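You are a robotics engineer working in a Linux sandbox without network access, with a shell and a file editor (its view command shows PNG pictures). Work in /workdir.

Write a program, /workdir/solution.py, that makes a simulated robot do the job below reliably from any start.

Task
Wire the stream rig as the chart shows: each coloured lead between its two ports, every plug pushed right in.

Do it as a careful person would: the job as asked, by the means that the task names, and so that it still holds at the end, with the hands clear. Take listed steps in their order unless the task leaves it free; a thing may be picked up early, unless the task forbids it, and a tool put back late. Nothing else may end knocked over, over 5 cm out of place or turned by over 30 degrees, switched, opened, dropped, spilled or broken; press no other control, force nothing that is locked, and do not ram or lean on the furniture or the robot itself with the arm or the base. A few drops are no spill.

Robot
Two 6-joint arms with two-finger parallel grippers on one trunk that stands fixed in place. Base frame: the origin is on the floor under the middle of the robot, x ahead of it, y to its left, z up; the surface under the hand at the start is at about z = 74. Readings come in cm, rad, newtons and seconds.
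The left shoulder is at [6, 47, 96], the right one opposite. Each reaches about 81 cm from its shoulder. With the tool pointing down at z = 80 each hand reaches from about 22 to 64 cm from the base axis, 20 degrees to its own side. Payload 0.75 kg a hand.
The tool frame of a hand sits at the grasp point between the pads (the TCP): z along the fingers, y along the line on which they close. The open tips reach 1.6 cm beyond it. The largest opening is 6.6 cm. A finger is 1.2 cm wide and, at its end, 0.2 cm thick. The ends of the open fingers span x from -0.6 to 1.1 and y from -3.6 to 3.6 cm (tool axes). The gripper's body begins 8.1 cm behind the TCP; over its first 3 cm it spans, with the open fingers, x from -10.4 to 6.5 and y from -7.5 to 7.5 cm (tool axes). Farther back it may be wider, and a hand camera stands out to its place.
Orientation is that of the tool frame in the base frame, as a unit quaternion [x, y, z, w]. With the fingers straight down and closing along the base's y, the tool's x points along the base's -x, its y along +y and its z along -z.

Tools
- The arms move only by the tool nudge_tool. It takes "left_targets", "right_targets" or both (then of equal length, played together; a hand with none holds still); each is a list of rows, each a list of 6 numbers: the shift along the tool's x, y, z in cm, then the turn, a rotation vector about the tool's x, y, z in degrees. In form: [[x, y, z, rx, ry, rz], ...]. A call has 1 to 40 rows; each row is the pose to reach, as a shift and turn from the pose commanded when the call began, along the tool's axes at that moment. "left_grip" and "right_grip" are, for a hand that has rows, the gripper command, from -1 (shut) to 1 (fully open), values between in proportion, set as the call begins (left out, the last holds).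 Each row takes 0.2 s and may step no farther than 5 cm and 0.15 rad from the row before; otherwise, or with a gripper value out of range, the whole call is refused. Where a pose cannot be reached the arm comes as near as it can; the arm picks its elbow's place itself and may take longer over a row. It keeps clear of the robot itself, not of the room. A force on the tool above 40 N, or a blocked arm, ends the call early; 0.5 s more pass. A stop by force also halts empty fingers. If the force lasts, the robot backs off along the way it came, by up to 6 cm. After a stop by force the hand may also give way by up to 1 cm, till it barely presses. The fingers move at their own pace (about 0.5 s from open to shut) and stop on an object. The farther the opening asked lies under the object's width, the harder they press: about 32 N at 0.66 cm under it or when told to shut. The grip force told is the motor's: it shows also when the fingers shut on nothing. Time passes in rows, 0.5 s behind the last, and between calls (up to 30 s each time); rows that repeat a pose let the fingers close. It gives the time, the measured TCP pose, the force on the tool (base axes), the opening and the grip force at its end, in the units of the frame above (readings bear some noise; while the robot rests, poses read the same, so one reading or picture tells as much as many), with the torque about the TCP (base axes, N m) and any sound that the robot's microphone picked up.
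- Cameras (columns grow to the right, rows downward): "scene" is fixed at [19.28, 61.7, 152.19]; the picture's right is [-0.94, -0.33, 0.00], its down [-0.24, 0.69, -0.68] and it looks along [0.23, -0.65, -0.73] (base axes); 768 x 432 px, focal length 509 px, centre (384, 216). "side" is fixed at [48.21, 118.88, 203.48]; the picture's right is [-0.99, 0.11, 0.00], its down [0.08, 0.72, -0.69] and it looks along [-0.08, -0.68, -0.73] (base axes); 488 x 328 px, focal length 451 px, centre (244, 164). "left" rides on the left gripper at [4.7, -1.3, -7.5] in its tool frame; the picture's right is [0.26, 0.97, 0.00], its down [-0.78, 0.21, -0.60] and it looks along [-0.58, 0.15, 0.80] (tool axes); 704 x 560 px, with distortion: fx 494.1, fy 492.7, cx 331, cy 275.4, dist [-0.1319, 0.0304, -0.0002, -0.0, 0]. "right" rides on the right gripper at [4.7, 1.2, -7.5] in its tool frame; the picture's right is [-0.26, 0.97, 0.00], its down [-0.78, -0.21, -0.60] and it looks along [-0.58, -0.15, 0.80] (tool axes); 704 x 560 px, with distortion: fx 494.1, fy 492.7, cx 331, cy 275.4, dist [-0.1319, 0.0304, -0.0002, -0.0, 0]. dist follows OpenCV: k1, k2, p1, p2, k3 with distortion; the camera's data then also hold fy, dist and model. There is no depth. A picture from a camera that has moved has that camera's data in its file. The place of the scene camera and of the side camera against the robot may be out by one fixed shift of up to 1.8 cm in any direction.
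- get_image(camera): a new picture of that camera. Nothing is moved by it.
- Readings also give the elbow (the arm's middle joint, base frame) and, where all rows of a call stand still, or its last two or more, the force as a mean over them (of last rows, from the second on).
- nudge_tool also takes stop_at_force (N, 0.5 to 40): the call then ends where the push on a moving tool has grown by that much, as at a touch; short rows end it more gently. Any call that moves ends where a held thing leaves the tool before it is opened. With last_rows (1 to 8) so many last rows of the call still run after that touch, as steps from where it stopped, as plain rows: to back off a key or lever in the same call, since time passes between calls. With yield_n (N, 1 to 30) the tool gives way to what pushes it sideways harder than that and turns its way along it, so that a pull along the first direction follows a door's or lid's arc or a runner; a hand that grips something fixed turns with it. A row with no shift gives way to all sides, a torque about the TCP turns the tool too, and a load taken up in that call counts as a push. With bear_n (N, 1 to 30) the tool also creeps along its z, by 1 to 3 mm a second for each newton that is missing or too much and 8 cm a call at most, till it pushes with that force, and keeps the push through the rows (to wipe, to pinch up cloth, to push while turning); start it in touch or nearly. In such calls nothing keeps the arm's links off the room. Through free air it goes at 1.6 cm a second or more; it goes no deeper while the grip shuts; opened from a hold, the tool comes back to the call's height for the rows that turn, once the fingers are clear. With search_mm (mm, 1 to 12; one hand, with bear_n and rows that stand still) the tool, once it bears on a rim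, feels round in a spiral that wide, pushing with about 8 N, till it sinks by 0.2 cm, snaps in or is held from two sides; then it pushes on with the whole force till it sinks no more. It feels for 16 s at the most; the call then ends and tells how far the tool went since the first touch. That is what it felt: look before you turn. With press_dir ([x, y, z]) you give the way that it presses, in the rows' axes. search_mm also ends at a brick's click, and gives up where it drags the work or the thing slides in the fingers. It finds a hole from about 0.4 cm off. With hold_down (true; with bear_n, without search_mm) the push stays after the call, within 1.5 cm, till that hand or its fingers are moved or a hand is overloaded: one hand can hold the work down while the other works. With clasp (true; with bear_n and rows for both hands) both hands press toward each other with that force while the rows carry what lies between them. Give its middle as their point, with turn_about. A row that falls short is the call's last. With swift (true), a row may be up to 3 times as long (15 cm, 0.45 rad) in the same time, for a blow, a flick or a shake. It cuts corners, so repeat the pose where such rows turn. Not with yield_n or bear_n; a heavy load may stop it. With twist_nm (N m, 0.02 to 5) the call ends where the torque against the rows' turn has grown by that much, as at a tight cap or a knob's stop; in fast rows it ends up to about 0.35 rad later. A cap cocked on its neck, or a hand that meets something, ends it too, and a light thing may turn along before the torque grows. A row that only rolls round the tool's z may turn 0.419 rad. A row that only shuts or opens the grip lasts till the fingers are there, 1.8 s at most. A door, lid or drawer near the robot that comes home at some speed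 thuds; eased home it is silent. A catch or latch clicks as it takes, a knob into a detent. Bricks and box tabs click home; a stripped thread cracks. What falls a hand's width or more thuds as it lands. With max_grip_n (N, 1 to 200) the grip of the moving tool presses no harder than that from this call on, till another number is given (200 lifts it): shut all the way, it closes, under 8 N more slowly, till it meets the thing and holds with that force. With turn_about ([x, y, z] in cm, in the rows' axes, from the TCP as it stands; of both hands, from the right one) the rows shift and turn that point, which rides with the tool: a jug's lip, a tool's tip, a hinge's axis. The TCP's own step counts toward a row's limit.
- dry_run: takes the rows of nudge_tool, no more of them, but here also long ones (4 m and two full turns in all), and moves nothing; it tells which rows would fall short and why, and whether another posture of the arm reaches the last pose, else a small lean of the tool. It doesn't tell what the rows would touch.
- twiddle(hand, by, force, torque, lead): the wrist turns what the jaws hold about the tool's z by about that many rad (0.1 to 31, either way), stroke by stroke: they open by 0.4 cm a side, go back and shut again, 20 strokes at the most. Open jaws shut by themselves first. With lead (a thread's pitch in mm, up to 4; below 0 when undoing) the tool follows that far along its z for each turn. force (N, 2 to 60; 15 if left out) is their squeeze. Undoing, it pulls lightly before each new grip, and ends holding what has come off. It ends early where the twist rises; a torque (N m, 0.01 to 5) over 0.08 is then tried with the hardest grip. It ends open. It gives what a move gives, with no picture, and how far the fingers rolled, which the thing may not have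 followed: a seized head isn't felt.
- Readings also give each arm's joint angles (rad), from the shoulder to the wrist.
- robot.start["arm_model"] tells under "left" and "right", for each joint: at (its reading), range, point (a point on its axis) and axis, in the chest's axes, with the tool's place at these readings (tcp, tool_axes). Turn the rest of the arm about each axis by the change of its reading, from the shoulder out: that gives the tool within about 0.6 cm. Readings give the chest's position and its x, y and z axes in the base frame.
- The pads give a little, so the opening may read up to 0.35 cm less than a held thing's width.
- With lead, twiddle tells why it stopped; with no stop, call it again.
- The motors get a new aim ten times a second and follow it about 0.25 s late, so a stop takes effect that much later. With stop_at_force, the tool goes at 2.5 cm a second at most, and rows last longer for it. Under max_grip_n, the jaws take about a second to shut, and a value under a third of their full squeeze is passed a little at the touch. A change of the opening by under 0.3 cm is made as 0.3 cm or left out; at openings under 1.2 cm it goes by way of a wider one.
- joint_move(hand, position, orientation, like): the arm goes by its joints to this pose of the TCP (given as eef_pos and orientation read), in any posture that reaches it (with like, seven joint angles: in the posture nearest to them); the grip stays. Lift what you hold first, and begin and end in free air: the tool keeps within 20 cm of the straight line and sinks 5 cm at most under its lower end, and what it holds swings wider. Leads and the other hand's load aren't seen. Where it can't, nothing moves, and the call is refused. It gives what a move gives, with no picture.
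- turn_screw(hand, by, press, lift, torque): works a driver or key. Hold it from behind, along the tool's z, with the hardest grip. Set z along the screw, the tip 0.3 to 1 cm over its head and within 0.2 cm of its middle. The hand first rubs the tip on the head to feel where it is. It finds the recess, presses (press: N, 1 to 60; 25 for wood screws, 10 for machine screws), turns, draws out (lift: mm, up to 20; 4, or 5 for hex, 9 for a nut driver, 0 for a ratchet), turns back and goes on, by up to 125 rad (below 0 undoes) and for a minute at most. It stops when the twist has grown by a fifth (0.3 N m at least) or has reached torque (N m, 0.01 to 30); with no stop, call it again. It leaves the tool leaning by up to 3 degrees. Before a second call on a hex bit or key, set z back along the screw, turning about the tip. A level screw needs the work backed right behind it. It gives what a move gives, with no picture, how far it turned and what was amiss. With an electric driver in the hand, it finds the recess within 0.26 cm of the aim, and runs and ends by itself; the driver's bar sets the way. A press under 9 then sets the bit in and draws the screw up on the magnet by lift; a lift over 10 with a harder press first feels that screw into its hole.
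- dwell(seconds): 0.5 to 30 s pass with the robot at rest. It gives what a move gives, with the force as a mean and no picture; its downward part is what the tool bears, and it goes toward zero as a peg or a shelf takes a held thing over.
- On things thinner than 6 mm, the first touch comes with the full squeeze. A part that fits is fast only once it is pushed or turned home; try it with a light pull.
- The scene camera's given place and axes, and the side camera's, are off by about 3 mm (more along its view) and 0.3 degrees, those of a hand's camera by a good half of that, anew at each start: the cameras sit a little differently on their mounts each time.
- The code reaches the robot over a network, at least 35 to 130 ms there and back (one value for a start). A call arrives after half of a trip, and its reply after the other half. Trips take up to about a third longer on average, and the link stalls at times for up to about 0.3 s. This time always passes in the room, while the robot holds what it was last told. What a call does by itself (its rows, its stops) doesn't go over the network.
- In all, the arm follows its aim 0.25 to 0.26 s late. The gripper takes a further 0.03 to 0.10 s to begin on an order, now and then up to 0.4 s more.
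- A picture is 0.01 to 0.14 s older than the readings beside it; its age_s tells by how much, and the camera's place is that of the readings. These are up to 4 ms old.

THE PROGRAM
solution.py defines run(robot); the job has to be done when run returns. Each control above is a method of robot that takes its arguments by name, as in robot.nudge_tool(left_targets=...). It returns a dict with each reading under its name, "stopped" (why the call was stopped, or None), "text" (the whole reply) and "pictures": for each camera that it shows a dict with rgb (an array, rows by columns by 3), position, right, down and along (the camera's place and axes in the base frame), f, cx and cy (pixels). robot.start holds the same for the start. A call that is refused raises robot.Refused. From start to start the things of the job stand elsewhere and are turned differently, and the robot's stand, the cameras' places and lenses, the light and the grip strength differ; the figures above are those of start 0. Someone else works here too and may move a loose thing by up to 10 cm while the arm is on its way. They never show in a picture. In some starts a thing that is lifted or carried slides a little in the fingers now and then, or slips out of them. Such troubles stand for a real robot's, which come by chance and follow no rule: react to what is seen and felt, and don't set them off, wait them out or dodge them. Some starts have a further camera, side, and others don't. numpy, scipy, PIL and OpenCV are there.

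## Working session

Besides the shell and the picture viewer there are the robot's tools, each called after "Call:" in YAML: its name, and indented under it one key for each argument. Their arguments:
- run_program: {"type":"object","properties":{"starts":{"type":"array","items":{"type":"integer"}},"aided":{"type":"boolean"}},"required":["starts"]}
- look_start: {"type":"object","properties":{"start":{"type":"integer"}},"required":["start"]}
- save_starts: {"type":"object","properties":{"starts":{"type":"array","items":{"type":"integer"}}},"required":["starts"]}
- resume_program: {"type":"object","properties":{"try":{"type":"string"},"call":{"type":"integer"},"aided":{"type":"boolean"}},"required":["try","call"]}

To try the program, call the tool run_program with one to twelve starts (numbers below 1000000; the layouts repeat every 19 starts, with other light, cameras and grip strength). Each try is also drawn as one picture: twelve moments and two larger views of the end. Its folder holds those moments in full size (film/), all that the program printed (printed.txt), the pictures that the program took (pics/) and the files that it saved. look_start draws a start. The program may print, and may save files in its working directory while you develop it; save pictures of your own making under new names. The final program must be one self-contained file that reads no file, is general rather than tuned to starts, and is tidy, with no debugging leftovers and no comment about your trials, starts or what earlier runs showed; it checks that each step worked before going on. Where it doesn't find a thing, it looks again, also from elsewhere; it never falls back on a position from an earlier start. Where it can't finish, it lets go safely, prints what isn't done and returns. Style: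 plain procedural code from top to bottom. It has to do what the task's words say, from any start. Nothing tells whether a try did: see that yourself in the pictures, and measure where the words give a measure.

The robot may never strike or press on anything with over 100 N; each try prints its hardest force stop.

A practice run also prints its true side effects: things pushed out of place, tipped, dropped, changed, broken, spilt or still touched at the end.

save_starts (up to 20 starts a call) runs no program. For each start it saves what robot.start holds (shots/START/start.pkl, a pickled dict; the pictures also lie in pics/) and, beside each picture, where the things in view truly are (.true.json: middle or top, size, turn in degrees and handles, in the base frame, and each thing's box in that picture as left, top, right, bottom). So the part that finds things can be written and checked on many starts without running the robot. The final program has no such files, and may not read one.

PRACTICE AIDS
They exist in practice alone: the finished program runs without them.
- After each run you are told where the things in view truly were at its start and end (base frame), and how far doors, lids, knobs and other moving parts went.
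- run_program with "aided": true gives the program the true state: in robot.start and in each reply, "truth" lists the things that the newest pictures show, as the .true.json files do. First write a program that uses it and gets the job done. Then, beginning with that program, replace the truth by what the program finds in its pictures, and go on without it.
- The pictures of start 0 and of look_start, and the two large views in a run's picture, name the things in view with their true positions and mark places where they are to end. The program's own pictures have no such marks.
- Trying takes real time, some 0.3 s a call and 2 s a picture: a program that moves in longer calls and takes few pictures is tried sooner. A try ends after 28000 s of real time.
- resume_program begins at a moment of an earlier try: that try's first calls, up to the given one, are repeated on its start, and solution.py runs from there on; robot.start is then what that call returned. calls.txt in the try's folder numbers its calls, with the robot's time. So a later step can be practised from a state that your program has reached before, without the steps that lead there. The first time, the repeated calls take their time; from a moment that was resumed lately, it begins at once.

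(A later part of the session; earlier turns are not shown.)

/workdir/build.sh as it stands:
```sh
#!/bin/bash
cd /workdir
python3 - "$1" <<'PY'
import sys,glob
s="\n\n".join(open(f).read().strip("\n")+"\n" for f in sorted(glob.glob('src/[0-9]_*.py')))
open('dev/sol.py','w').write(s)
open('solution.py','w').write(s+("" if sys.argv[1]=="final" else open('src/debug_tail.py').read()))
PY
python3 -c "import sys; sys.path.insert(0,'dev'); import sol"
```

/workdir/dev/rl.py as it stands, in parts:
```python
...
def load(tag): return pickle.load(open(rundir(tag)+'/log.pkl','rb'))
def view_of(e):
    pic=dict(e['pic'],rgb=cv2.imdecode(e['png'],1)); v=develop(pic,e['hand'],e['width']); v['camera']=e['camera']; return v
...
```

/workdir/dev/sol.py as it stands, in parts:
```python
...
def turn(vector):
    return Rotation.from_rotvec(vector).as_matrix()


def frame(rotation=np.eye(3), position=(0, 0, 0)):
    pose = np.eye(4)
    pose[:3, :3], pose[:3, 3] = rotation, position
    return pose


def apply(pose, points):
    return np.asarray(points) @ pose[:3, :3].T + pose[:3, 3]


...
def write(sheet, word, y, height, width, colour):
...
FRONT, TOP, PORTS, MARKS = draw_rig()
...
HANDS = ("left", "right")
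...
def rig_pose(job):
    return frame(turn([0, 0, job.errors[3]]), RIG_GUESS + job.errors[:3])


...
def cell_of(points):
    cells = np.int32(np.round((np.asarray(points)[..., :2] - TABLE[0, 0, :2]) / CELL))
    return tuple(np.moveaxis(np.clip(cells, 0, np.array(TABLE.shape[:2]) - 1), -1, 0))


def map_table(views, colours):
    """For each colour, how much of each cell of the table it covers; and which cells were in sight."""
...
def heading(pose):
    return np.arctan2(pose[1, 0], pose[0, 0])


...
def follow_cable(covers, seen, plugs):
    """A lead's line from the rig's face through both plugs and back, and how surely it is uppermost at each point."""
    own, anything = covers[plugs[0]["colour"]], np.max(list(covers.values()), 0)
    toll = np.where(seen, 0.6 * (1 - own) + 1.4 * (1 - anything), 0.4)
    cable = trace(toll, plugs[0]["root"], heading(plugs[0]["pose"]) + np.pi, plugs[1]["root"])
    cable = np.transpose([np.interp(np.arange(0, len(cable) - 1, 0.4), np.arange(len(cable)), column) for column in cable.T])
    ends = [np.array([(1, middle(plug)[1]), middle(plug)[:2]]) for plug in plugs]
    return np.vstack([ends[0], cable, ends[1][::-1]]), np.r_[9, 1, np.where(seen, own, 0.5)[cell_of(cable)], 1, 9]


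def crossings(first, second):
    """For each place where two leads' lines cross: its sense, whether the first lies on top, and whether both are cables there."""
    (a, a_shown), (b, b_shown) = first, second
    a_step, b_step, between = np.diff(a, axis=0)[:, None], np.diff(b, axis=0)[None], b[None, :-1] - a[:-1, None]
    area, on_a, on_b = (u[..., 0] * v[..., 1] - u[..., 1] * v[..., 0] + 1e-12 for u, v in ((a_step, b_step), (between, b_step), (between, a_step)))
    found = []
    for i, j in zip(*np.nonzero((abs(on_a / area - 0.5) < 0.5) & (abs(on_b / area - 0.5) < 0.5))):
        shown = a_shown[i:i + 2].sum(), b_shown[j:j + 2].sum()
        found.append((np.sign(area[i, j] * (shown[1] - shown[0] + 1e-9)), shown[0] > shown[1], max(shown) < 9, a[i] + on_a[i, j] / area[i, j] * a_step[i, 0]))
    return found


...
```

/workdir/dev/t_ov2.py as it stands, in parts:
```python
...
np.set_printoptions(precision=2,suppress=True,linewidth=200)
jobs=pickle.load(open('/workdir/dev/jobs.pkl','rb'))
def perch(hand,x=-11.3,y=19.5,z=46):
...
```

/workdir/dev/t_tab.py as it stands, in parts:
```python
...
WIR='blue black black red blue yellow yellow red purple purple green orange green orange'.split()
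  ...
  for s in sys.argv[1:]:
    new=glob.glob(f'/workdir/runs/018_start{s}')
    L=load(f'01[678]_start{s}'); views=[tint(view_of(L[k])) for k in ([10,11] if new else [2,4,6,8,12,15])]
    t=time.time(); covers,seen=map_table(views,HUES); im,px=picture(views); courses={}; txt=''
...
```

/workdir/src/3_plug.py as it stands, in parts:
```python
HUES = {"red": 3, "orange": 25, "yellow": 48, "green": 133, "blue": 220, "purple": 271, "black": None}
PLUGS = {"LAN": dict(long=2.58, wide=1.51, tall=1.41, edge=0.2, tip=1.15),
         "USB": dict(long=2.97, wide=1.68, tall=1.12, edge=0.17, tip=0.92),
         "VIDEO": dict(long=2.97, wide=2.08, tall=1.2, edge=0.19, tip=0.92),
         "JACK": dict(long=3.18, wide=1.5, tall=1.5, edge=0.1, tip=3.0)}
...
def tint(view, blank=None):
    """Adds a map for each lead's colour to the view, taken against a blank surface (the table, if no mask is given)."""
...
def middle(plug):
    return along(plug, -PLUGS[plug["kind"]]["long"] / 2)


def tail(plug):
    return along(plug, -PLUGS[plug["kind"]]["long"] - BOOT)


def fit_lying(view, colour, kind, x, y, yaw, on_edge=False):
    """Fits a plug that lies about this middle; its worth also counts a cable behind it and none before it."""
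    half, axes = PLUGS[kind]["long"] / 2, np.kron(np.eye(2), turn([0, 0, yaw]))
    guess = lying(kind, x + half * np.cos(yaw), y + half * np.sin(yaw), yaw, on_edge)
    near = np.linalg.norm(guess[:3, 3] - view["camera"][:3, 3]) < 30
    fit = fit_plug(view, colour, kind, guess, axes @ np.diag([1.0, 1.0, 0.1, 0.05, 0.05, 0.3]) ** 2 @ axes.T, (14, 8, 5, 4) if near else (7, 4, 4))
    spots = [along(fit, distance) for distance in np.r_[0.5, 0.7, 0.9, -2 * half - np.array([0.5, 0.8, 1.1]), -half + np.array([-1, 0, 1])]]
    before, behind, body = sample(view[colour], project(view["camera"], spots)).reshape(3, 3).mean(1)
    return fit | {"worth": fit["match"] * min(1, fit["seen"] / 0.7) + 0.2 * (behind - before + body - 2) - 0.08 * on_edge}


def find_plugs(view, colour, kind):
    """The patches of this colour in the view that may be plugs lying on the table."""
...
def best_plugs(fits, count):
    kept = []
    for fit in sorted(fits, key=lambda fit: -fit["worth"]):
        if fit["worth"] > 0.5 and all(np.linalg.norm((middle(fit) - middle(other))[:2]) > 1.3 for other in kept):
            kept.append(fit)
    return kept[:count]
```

View /workdir/view/a.png

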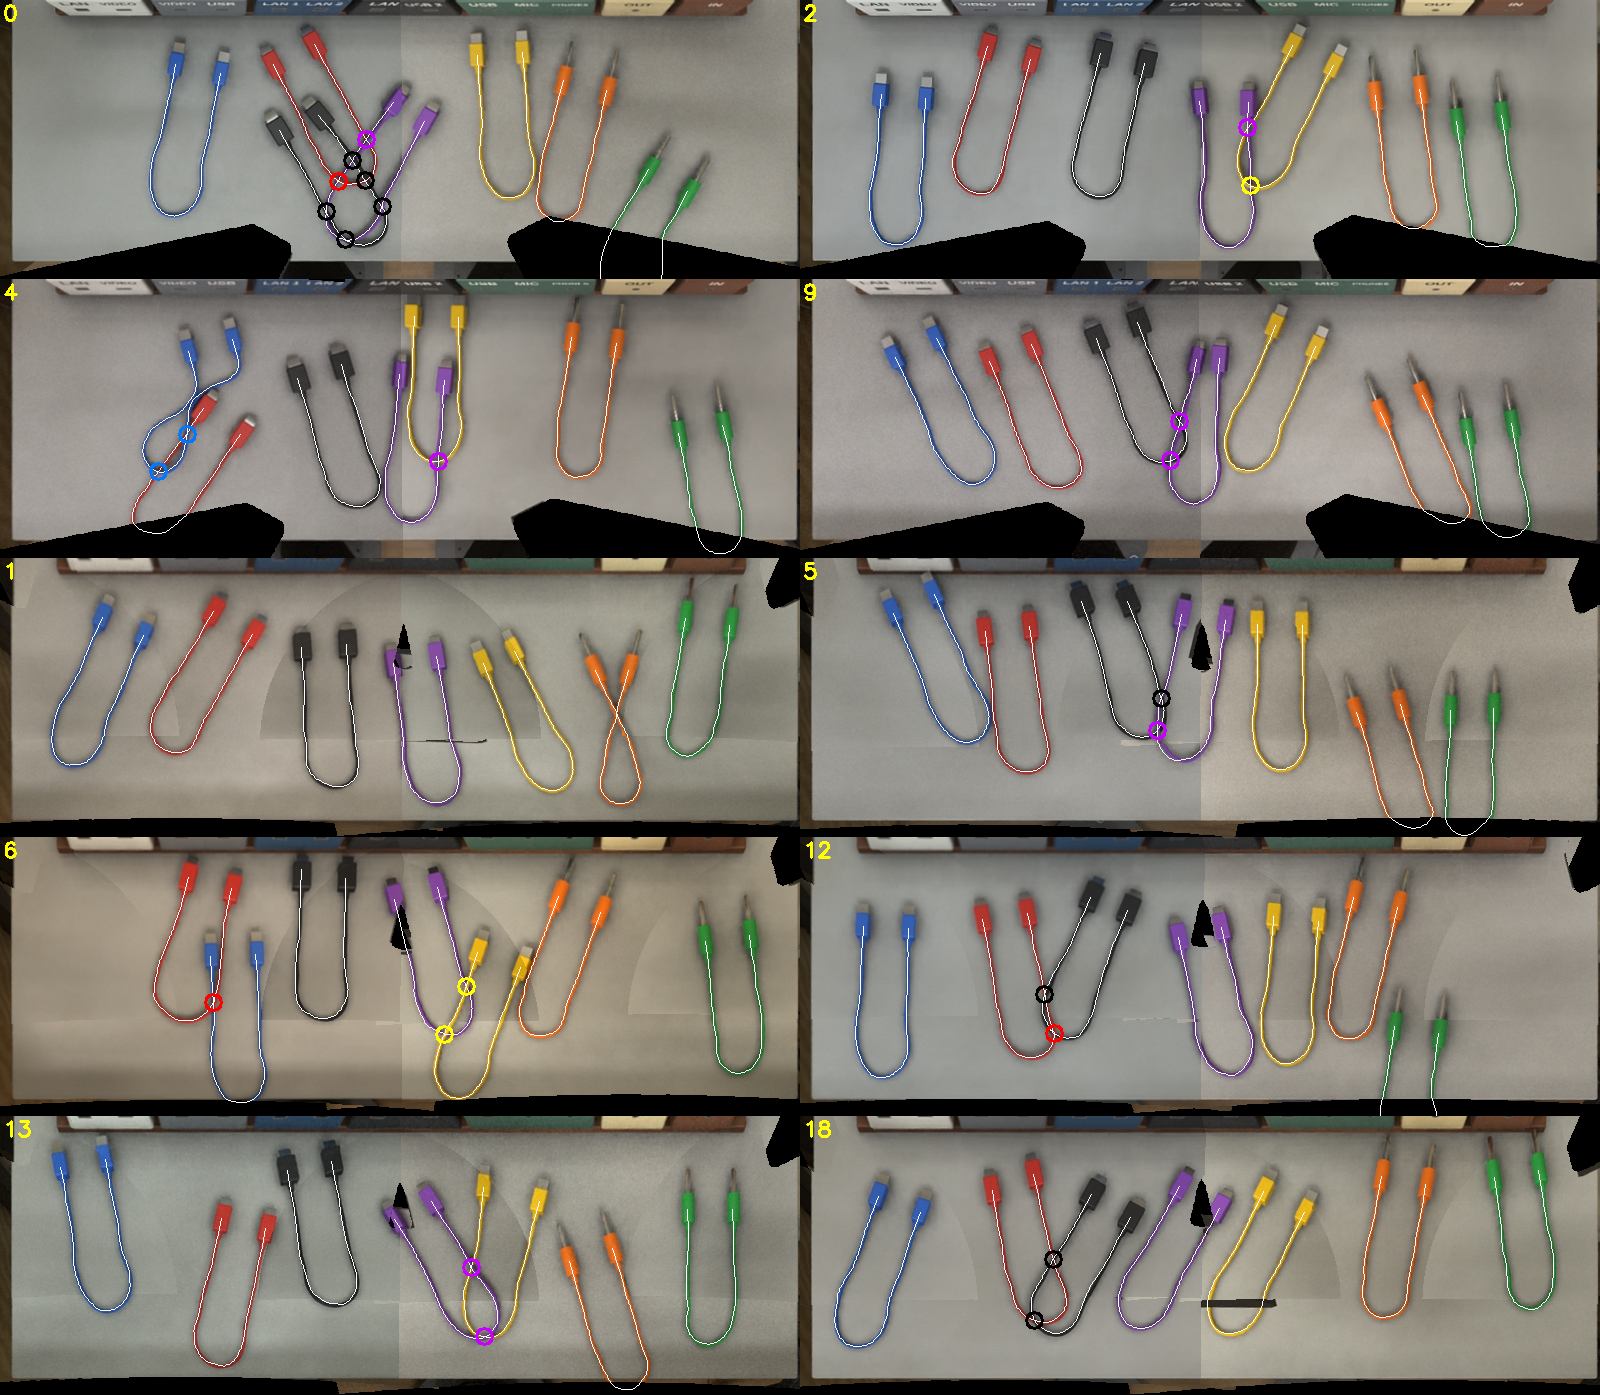

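```bash
cd /workdir; python3 - <<'E'
p='/workdir/src/3_plug.py'; s=open(p).read()
s=s.replace("np.r_[0.5, 0.7, 0.9, -2 * half - np.array([0.5, 0.8, 1.1]),","np.r_[1.2, 1.4, 1.6, -2 * half - np.array([0.6, 1.0, 1.4]),")
open(p,'w').write(s)
p='/workdir/src/4_table.py'; s=open(p).read()
s=s.replace('''    ends = [np.array([(1, middle(plug)[1]), middle(plug)[:2]]) for plug in plugs]
    return np.vstack([ends[0], cable, ends[1][::-1]]), np.r_[9, 1, np.where(seen, own, 0.5)[cell_of(cable)], 1, 9]''',
'''    shown = cv2.erode(np.float32(np.where(seen, own, 0.4)[cell_of(cable)]), np.ones((3, 1), np.uint8)).ravel()
    shown = np.minimum(shown, 0.4) if plugs[0]["colour"] == "black" else shown
    ends = [np.array([(1, middle(plug)[1]), middle(plug)[:2]]) for plug in plugs]
    return np.vstack([ends[0], cable, ends[1][::-1]]), np.r_[9, 1, shown, 1, 9]''')
s=s.replace("shown = a_shown[i:i + 2].sum(), b_shown[j:j + 2].sum()","shown = [9 if 9 in pair else pair.min() for pair in (a_shown[i:i + 2], b_shown[j:j + 2])]")
s+='''

def finger_zone(plug, reach):
    """Points beside the middle of a plug's body where the fingertips go, by side, distance from the body and place along it."""
    size = PLUGS[plug["kind"]]
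    side, out, ahead = np.meshgrid([1, -1], size["wide"] / 2 + reach, np.linspace(-0.9, 0.5, 5) - size["long"] / 2, indexing="ij")
    level = frame(turn([0, 0, heading(plug["pose"])]), [*plug["pose"][:2, 3], 0.45])
    return apply(level, np.stack([ahead, side * out, 0 * out], -1))


def describe_table(views, plugs):
    """How the leads lie: the colour maps, each pair's twist about each other, which lies under which, and what crowds each plug."""
    colours = [plug["colour"] for plug in plugs[::2]]
    covers, seen = map_table(views, HUES)
    lines = [follow_cable(covers, seen, plugs[k:k + 2]) for k in range(0, len(plugs), 2)]
    twists, under = np.zeros((len(lines),) * 2, np.int8), np.zeros((len(lines),) * 2, bool)
    for a, b in zip(*np.triu_indices(len(lines), 1)):
        for sense, on_top, real, _ in crossings(lines[a], lines[b]):
            twists[[a, b], [b, a]] += int(sense)
            under[(b, a) if on_top else (a, b)] |= real
    crowded = np.zeros((len(plugs),) * 2)
    for k, plug in enumerate(plugs):
        zone = np.vstack([finger_zone(plug, np.array([0.1, 0.4, 0.7])).reshape(-1, 3), middle(plug)])
        for lead, (line, _) in enumerate(lines):
            gaps = np.linalg.norm(line[1:-1, None] - zone[:, :2], axis=2).min(1)
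            gaps[[0, -1]] -= 0.7
            if lead != k // 2:
                crowded[k, 2 * lead + (gaps.argmin() > len(gaps) / 2)] = np.clip(1.5 - 2 * gaps.min(), 0, 1)
    return SimpleNamespace(plugs=plugs, covers=covers, lines=dict(zip(colours, lines)), twists=twists, under=under, crowded=crowded)
'''
open(p,'w').write(s)
E
cat > src/5_plan.py <<'E'
SPANS = np.array([4.5, 6, 8, 10, 12, 14, 16, 18])
DRAG_SPAN = 18


def resting_x(job, y):
    """How far before the rig a plug is laid down: farther back in the middle, where both hands have to reach it."""
    return np.where(abs(y + rig_pose(job)[1, 3]) < 7, -11.0, -7.0)


def reach_costs(job, x, y, yaw=0.0):
    """A rough cost for holding a plug at these places, with each hand upright and leaning (the last axis)."""
    costs = []
    for hand in HANDS:
        for back in (6.9, 13.2):
            wrist = apply(rig_pose(job), np.stack([x - back * np.cos(yaw), y - back * np.sin(yaw), 0 * y + 20], -1))
            stretch = np.linalg.norm(wrist - job.arms[hand]["points"][1], axis=-1)
            costs.append(np.where(stretch < 59.5, np.maximum(0, stretch - 55) ** 2 / 10, 50))
    return np.stack(costs, -1)


def by_lead(values):
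    """Sums a square table over plugs into one over leads."""
    values = values[..., ::2] + values[..., 1::2]
    return values[..., ::2, :] + values[..., 1::2, :]


def outlook(state, homes):
    """What the hooks and the long ways that lie ahead will cost at least, for each state."""
    def side(a, b):
        return np.sign(a[..., None] - b[..., None, :]).astype(np.int8)
    ends, y = np.resize(np.int8([1, -1]), len(homes)), state["y"]
    mine_first = (side(homes, y) - (side(y, y) + side(homes, homes)) // 2) * np.outer(ends, ends)
    least, most = (state["twists"] + by_lead(pick(mine_first, mine_first.swapaxes(1, 2))) for pick in (np.minimum, np.maximum))
    hooks = np.triu(np.maximum(0, np.maximum(least, -most)) // 2, 1)
    centres, loose = (homes[::2] + homes[1::2]) / 2, ~(state["seated"][:, ::2] & state["seated"][:, 1::2])
    price = np.float32(4 + 0.8 * np.maximum(0, abs(centres[:, None] - centres) - 12))
    far = np.minimum(abs(homes[::2] - y[:, 1::2]), abs(homes[1::2] - y[:, ::2])) * ~(state["seated"][:, ::2] | state["seated"][:, 1::2])
    return ((hooks * np.where(loose[:, None] & loose[..., None], 2.5, price)).sum((1, 2)) + np.maximum(0, far - 14).sum(1) / 6
            + 0.3 * (state["under"].any(2) & loose).sum(1))


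def try_moves(job, table, states, homes, reach):
    """All states that one more move leads to: a loose plug carried over whatever lies in its way, to its port or onto the table."""
    index = np.arange(len(homes))
    ends = 1 - 2 * (index % 2)
    goals = np.dstack([np.broadcast_to(homes, states["y"].shape), np.round(states["y"][:, index ^ 1, None] + ends[:, None] * SPANS)])
    useful = (abs(goals) < 42) & ((abs(goals - states["y"][..., None]) > 2) | ~states["moved"][..., None])
    useful[..., 0] = True
    parent, plug, option = np.nonzero(useful & ~states["seated"][..., None])
    state, goal, rows = {key: values[parent] for key, values in states.items()}, goals[parent, plug, option], np.arange(len(plug))
    y, seated, lead, mate, to_port = state["y"], state["seated"], plug // 2, plug ^ 1, option == 0
    now, fresh, others, mate_loose = y[rows, plug], ~state["moved"][rows, plug], index // 2 != lead[:, None], ~seated[rows, mate]
    span = (goal - y[rows, mate]) * ends[plug]
    drag = np.maximum(0, span - DRAG_SPAN) * mate_loose
    behind = (y - y[rows, mate, None]) * ends[plug, None]
    inside = (y[:, ::2] + 1 > now[:, None]) & (y[:, 1::2] - 1 < now[:, None])
    nearness = np.maximum(0, 3.2 - abs(y - goal[:, None])) * (index != plug[:, None]) * ~(seated & to_port[:, None])
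    take = np.where(fresh[:, None], reach["start"][plug], reach["table"][np.int32(now) + 50])
    put = np.where(to_port[:, None], reach["port"][plug], reach["table"][np.int32(goal) + 50])
    state["cost"] += ((take + put).min(1) + np.where(to_port, fresh * reach["direct"][plug], reach["shift"][lead]) + 1.5 * nearness.sum(1)
                      + 3 * (span < 2) + np.where(mate_loose, 0.1 * np.maximum(0, span - 14), 50 * (span > 21.5)) + 0.3 * drag
                      + 3 * (drag > 0) * (others & (behind > 0) & (behind < drag[:, None] + 3)).any(1)
                      + fresh * (0.6 + 0.6 * to_port) * (table.crowded[plug] * ~state["moved"]).sum(1)
                      + (state["under"][rows, lead] * (0.3 + 0.7 * inside + 0.4 * ~(seated[:, ::2] & seated[:, 1::2]))).sum(1))
    passed = np.int8((np.sign(goal[:, None] - y) - np.sign(now[:, None] - y)) / 2 * ends[plug, None] * ends * others)
    twists = state["twists"][rows, lead] + passed[:, ::2] + passed[:, 1::2]
    y[rows, plug], seated[rows, plug], state["moved"][rows, plug] = goal, to_port, True
    y[rows, mate] += drag * ends[plug]
    centres, halves = (y[:, ::2] + y[:, 1::2]) / 2, (y[:, ::2] - y[:, 1::2]) / 2
    apart = abs(centres - centres[rows, lead, None])
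    touching = apart - halves - halves[rows, lead, None] < 3
    state["cost"] += 0.4 * ((abs(twists) > 1) * np.maximum(0, apart - 14)).sum(1)
    state["twists"][rows, lead] = state["twists"][rows, :, lead] = twists
    state["under"][rows, lead] &= touching
    state["under"][rows, :, lead] = (state["under"][rows, :, lead] | (passed[:, ::2] != 0) | (passed[:, 1::2] != 0)) & touching
    state["moves"] = np.concatenate([state["moves"], np.c_[plug, np.where(to_port, np.nan, goal)][:, None]], 1)
    return {key: values[state["cost"] < states["cost"][parent] + 40] for key, values in state.items()}


def plan(job, table):
    """The moves that wire the rig with the least trouble: no hooked leads, buried plugs or dragged ends. A beam search."""
    plugs, places = table.plugs, np.arange(-50.0, 51)
    homes = np.float32([PORTS[plug["port"]]["y"] for plug in plugs])
    x, y = np.transpose([plug["pose"][:2, 3] for plug in plugs])
    reach = {"start": reach_costs(job, x, y, np.array([heading(plug["pose"]) for plug in plugs])),
             "table": reach_costs(job, resting_x(job, places), places), "port": 2 * reach_costs(job, 0 * homes, homes),
             "direct": np.array([1.2 * job.misses[plug["port"]] for plug in plugs]),
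             "shift": np.array([1 + 0.5 * max(0, job.shifts[plug["colour"]] - 3) for plug in plugs[::2]])}
    states = {"y": np.float32([[middle(plug)[1] + k / 1000 for k, plug in enumerate(plugs)]]), "cost": np.zeros(1),
              "seated": np.array([[plug["port"] in job.gaps for plug in plugs]]), "moved": np.zeros((1, len(plugs)), bool),
              "twists": table.twists[None], "under": table.under[None], "moves": np.zeros((1, 0, 2))}
    best, mix = (np.inf, []), np.random.default_rng(0).random(2 * len(plugs) + table.twists.size)
    while len(states["cost"]) and states["moves"].shape[1] < 36:
        states = try_moves(job, table, states, homes, reach)
        totals, left = states["cost"] + outlook(states, homes), (~states["seated"]).sum(1)
        if (left == 0).any() and totals[left == 0].min() < best[0]:
            best = (totals[left == 0].min(), states["moves"][left == 0][totals[left == 0].argmin()])
        order = np.argsort(totals)
        order = order[(left[order] > 0) & (totals[order] < min(best[0], totals.min(initial=np.inf) + 9))]
        keys = np.c_[states["y"][order], states["seated"][order], states["twists"][order].reshape(-1, table.twists.size)] @ mix
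        order = order[np.sort(np.unique(keys.round(9), return_index=True)[1])]
        keep = np.concatenate([order[left[order] == count][:40] for count in range(len(plugs) + 1)])
        states = {key: values[keep] for key, values in states.items()}
    job.plan_cost = best[0]
    return [(plugs[int(plug)], None if np.isnan(goal) else goal) for plug, goal in best[1]]
E
./build.sh dbg
cat > dev/t_pl.py <<'E'
from t_tab import *
from collections import Counter
import sol
def state(s):
    f=f'/workdir/dev/cache_{s}.pkl'
    if os.path.exists(f) and not os.environ.get('RE'): return pickle.load(open(f,'rb'))
    new=glob.glob(f'/workdir/runs/018_start{s}')
    L=load(f'01[678]_start{s}'); views=[tint(view_of(L[k])) for k in ([10,11] if new else [2,4,6,8,12,15])]; plugs=[]
    for c in HUES:
        kind=PORTS[WIR.index(c)]['kind']; ps=sorted(best_plugs([f for v in views for f in find_plugs(v,c,kind)],2),key=lambda p:-middle(p)[1])
        if len(ps)==2: plugs+=[p|{'root':tail(p)[:2],'port':k} for p,k in zip(ps,[k for k in range(14) if WIR[k]==c])]
        else: print('missing',c)
    t=describe_table(views,plugs); t.covers=None; pickle.dump(t,open(f,'wb')); return t
jobs=pickle.load(open('/workdir/dev/jobs.pkl','rb'))
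nm=lambda p:('K' if p['colour']=='black' else p['colour'][0].upper())+'lr'[p['port']!=WIR.index(p['colour'])]
for s in sys.argv[1:]:
    T=state(s); job=jobs[int(s)]; job.gaps={}; job.misses=Counter(); job.shifts=Counter(); t=time.time(); mv=plan(job,T)
    cs=[nm(p)[0] for p in T.plugs[::2]]
    print(s,'%.1fs cost %.1f n %d'%(time.time()-t,job.plan_cost,len(mv)),' '.join(f"{nm(p)}{middle(p)[1]:.0f}" for p in sorted(T.plugs,key=lambda p:-middle(p)[1])),[f"{cs[a]}{cs[b]}{T.twists[a,b]}" for a,b in zip(*np.nonzero(np.triu(T.twists)))])
    print('      ',' '.join(nm(p)+('' if y is None else '>%d'%y) for p,y in mv))
E
cd dev; python3 t_pl.py $(seq 0 18)
```

```text
0 2.1s cost inf n 0 Bl26 Br21 Rl15 Kl14 Rr10 Kr9 Pl1 Pr-3 Yl-9 Yr-14 Ol-19 Or-24 Gl-29 Gr-33 ['RP2', 'RK-3']
       
1 0.9s cost 15.4 n 16 Bl34 Br30 Rl21 Rr17 Kl11 Kr6 Pl1 Pr-4 Yl-10 Yr-13 Ol-22 Or-26 Gl-33 Gr-38 []
       Bl Rl Br Kr Kl Yl Yr Pr Ol Pl Gl>-22 Or Gr Gl Rr>6 Rr
2 1.1s cost 20.6 n 19 Bl37 Br32 Rl24 Rr19 Kl11 Kr6 Pl0 Pr-6 Yl-11 Yr-15 Ol-20 Or-25 Gl-30 Gr-35 ['YP-2']
       Bl Ol Rr>18 Rl Br Kr Kl Yr Pr>-14 Pl Yl>10 Pr Gl Yl Or>-30 Gr Or Rr>6 Rr
3 1.4s cost 22.2 n 19 Bl38 Br33 Rl22 Rr17 Kl13 Pl7 Kr7 Pr2 Yl-3 Yr-8 Ol-19 Or-23 Gl-31 Gr-36 ['PK-1']
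       Ol Gl Gr Rl Br>32 Bl Or Pr Pl>1 Kr Kl>29 Br Kl Yl Yr>6 Pl Rr>2 Rr Yr
4 1.4s cost 24.8 n 21 Bl24 Rl23 Br19 Rr18 Kl12 Kr7 Pl0 Yl-2 Pr-5 Yr-7 Ol-20 Or-25 Gl-32 Gr-37 ['RB-1', 'YP1']
       Ol Bl Pr>-12 Pr Br>27 Rr>17 Rl Or>-28 Gl Gr>-23 Or Br>23 Gr Kl Kr Yl Yr>4 Pl Yr Rr Br
5 1.3s cost 25.4 n 21 Bl35 Br31 Rl25 Rr20 Kl14 Kr8 Pl2 Pr-3 Yl-7 Yr-12 Ol-18 Or-23 Gl-29 Gr-34 ['PK-2']
       Rr>17 Rl Ol Gl Bl Gr Pl>5 Kr>2 Kl>10 Or Br Kl Kr Yl>-6 Pl>2 Yl Yr>-6 Yr Pr Pl Rr
6 1.1s cost 20.6 n 18 Rl24 Bl22 Rr19 Br17 Kl11 Kr6 Pl1 Pr-4 Yl-9 Yr-14 Ol-18 Or-23 Gl-35 Gr-40 ['RB1']
       Kl Ol Yl Yr Gl>-28 Pr Pl Gr>-32 Gl Gr Kr>26 Br Rr>18 Or Rl Rr Kr Bl
7 1.2s cost 20.9 n 17 Bl33 Br28 Rl22 Rr17 Kl12 Kr7 Pl0 Pr-5 Yl-6 Yr-11 Ol-19 Or-24 Gl-33 Gr-38 []
       Ol Bl Rl Or>-30 Gl Gr Or Br Kr Kl Yl>7 Yr Pr Pl Yl Rr>6 Rr
8 2.1s cost 35.4 n 32 Bl33 Br28 Rl20 Rr15 Kl11 Pl10 Kr7 Pr4 Yl-7 Yr-12 Ol-19 Or-24 Gl-35 Gr-40 ['PK1']
       Ol Bl Rl Rr>2 Rr Br Or>-26 Gl>-34 Yl>-8 Or>-30 Or>-26 Or>-30 Yl>-4 Yr>-16 Yl>-10 Yl>-4 Or>-24 Gl>-28 Yr>-8 Gr>-32 Gl Gr Or Kr Kl>41 Kl Pr Pl>3 Yl>8 Pl Yr Yl
9 1.2s cost 21.0 n 19 Bl35 Br30 Rl24 Rr19 Kl12 Kr7 Pl0 Pr-2 Yl-9 Yr-13 Ol-21 Or-26 Gl-31 Gr-36 []
       Rr>18 Ol Bl Rl Br Yr Or>-24 Gl Gr Or Kr>7 Kr Kl Yl>10 Yl Pr Rr>8 Pl Rr
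10 1.9s cost inf n 0 Bl34 Br29 Rl21 Rr17 Kl11 Pl10 Kr6 Pr5 Yl-2 Yr-6 Ol-22 Or-27 Gl-36 Gr-40 ['PK3']
       
11 1.6s cost 25.7 n 21 Bl36 Br31 Rl26 Rr20 Kl14 Kr9 Pl4 Pr-1 Yl-6 Yr-12 Ol-12 Or-17 Gl-30 Gr-35 []
       Gl>-23 Gr Or Ol Gl Rr>18 Bl Rl Kl>27 Kr Br Yl>6 Kl Yl Yr>6 Pr Pl>1 Pl Rr>2 Rr Yr
12 1.0s cost 17.8 n 19 Bl39 Br34 Rl25 Rr20 Kl13 Kr8 Pl2 Pr-2 Yl-8 Yr-14 Ol-18 Gl-22 Or-23 Gr-27 ['OG-1']
       Rr>17 Rl Ol Gr Or Kl Kr Br>27 Bl Yl>-6 Br Yl Gl Yr>-6 Yr>6 Pr Pl Yr Rr
13 0.9s cost 15.8 n 18 Bl39 Br34 Rl20 Rr15 Kl13 Kr8 Pl1 Pr-4 Yl-10 Yr-16 Ol-19 Or-24 Gl-33 Gr-38 []
       Rl Kr Ol Kl Yr Yl>8 Pr Pl Yl Or>-30 Gl Gr Or Rr>14 Rr Br>27 Bl Br
14 1.1s cost 18.6 n 19 Bl35 Br30 Rl22 Rr17 Kl13 Kr8 Pl2 Pr-3 Yl-6 Yr-12 Ol-20 Or-24 Gl-28 Gr-33 []
       Ol Or>-24 Bl Gl Gr Or Br>31 Rl Kr Yl Yr>-6 Yr>6 Pr Pl Kl>29 Yr Rr Br Kl
15 0.8s cost 14.9 n 14 Bl24 Rl22 Br19 Rr18 Kl13 Kr9 Pl1 Pr-4 Yl-9 Yr-14 Ol-20 Or-24 Gl-32 Gr-37 ['RB-1']
       Bl Rl Kl Kr Ol Yl Yr Pr Gl Pl Rr Br Gr Or
16 1.4s cost 26.6 n 23 Bl32 Br27 Rl21 Rr16 Kl13 Pl1 Pr-4 Yl-9 Yr-15 Ol-19 Or-24 Gl-27 Gr-32 Kr-51 []
       Bl Ol Rl Yr>-14 Gl Gr Or Yl>-8 Pr Pl>3 Yl>0 Pl Yl>4 Yr>0 Br>31 Yl Yr Kr>-1 Kr Kl>29 Rr Br Kl
17 1.4s cost 27.1 n 24 Bl39 Br34 Rl25 Rr20 Kl15 Kr9 Pl5 Pr0 Yl-8 Yr-13 Ol-21 Or-26 Gl-31 Gr-36 []
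       Br>31 Bl Ol Or>-24 Gl Gr Or Rl>26 Pl>5 Rr>18 Rl Kl>27 Kr Br Kl Yl>-3 Pr Pl>1 Pl Yl>5 Yr>0 Yl Yr Rr
18 1.0s cost 19.9 n 20 Bl37 Br32 Rl24 Rr19 Kl12 Kr8 Pl2 Pr-2 Yl-7 Yr-12 Ol-21 Or-26 Gl-34 Gr-39 []
       Bl Ol Gl>-23 Or Gr Rr>18 Gl Rl Br Kr Kl Pr>-2 Yl Yr>-6 Yr>6 Pr Pl>-3 Pl Yr Rr
```

```bash
cd /workdir; ls; ls src dev old/src_v1; wc -l src/*; cat build.sh
```

```text
build.sh
dev
old
pics
runs
shots
solution.py
src
start0
view
dev:
__pycache__
a1.py
a2.py
a3.py
arm.py
ba0.pkl
cache_0.pkl
cache_1.pkl
cache_10.pkl
cache_11.pkl
cache_12.pkl
cache_13.pkl
cache_14.pkl
cache_15.pkl
cache_16.pkl
cache_17.pkl
cache_18.pkl
cache_2.pkl
cache_3.pkl
cache_4.pkl
cache_5.pkl
cache_6.pkl
cache_7.pkl
cache_8.pkl
cache_9.pkl
cal4.pkl
cal8.pkl
core.py
dbg.py
exp1.py
exp2.py
exp3.py
fing.py
ins.py
jobs.pkl
letters.pkl
lib.py
m_003_start0.pkl
meas.py
mont.py
p_003_start0.pkl
plug.py
rl.py
sfm.py
sfm2.py
show.py
sol.py
startviews.pkl
t_blk.py
t_cal.py
t_chart.py
t_col.py
t_cov.py
t_fit.py
t_fr.py
t_fr2.py
t_ik.py
t_lay.py
t_loc.py
t_ov.py
t_ov2.py
t_pl.py
t_plan.py
t_shape.py
t_tab.py
t_tip.py
t_top.py
t_x.py
tex0.png
tex1.png
tex2.png
top.py
words.py
words2.py

old/src_v1:
1_core.py
2_arm.py
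3_plug.py
4_job.py
debug_tail.py

src:
1_core.py
2_arm.py
3_plug.py
4_table.py
5_plan.py
6_job.py
debug_tail.py
  287 src/1_core.py
  233 src/2_arm.py
  185 src/3_plug.py
   99 src/4_table.py
  105 src/5_plan.py
  365 src/6_job.py
   56 src/debug_tail.py
 1330 total
#!/bin/bash
cd /workdir
python3 - "$1" <<'PY'
import sys,glob
s="\n\n".join(open(f).read().strip("\n")+"\n" for f in sorted(glob.glob('src/[0-9]_*.py')))
open('dev/sol.py','w').write(s)
open('solution.py','w').write(s+("" if sys.argv[1]=="final" else open('src/debug_tail.py').read()))
PY
python3 -c "import sys; sys.path.insert(0,'dev'); import sol"
```

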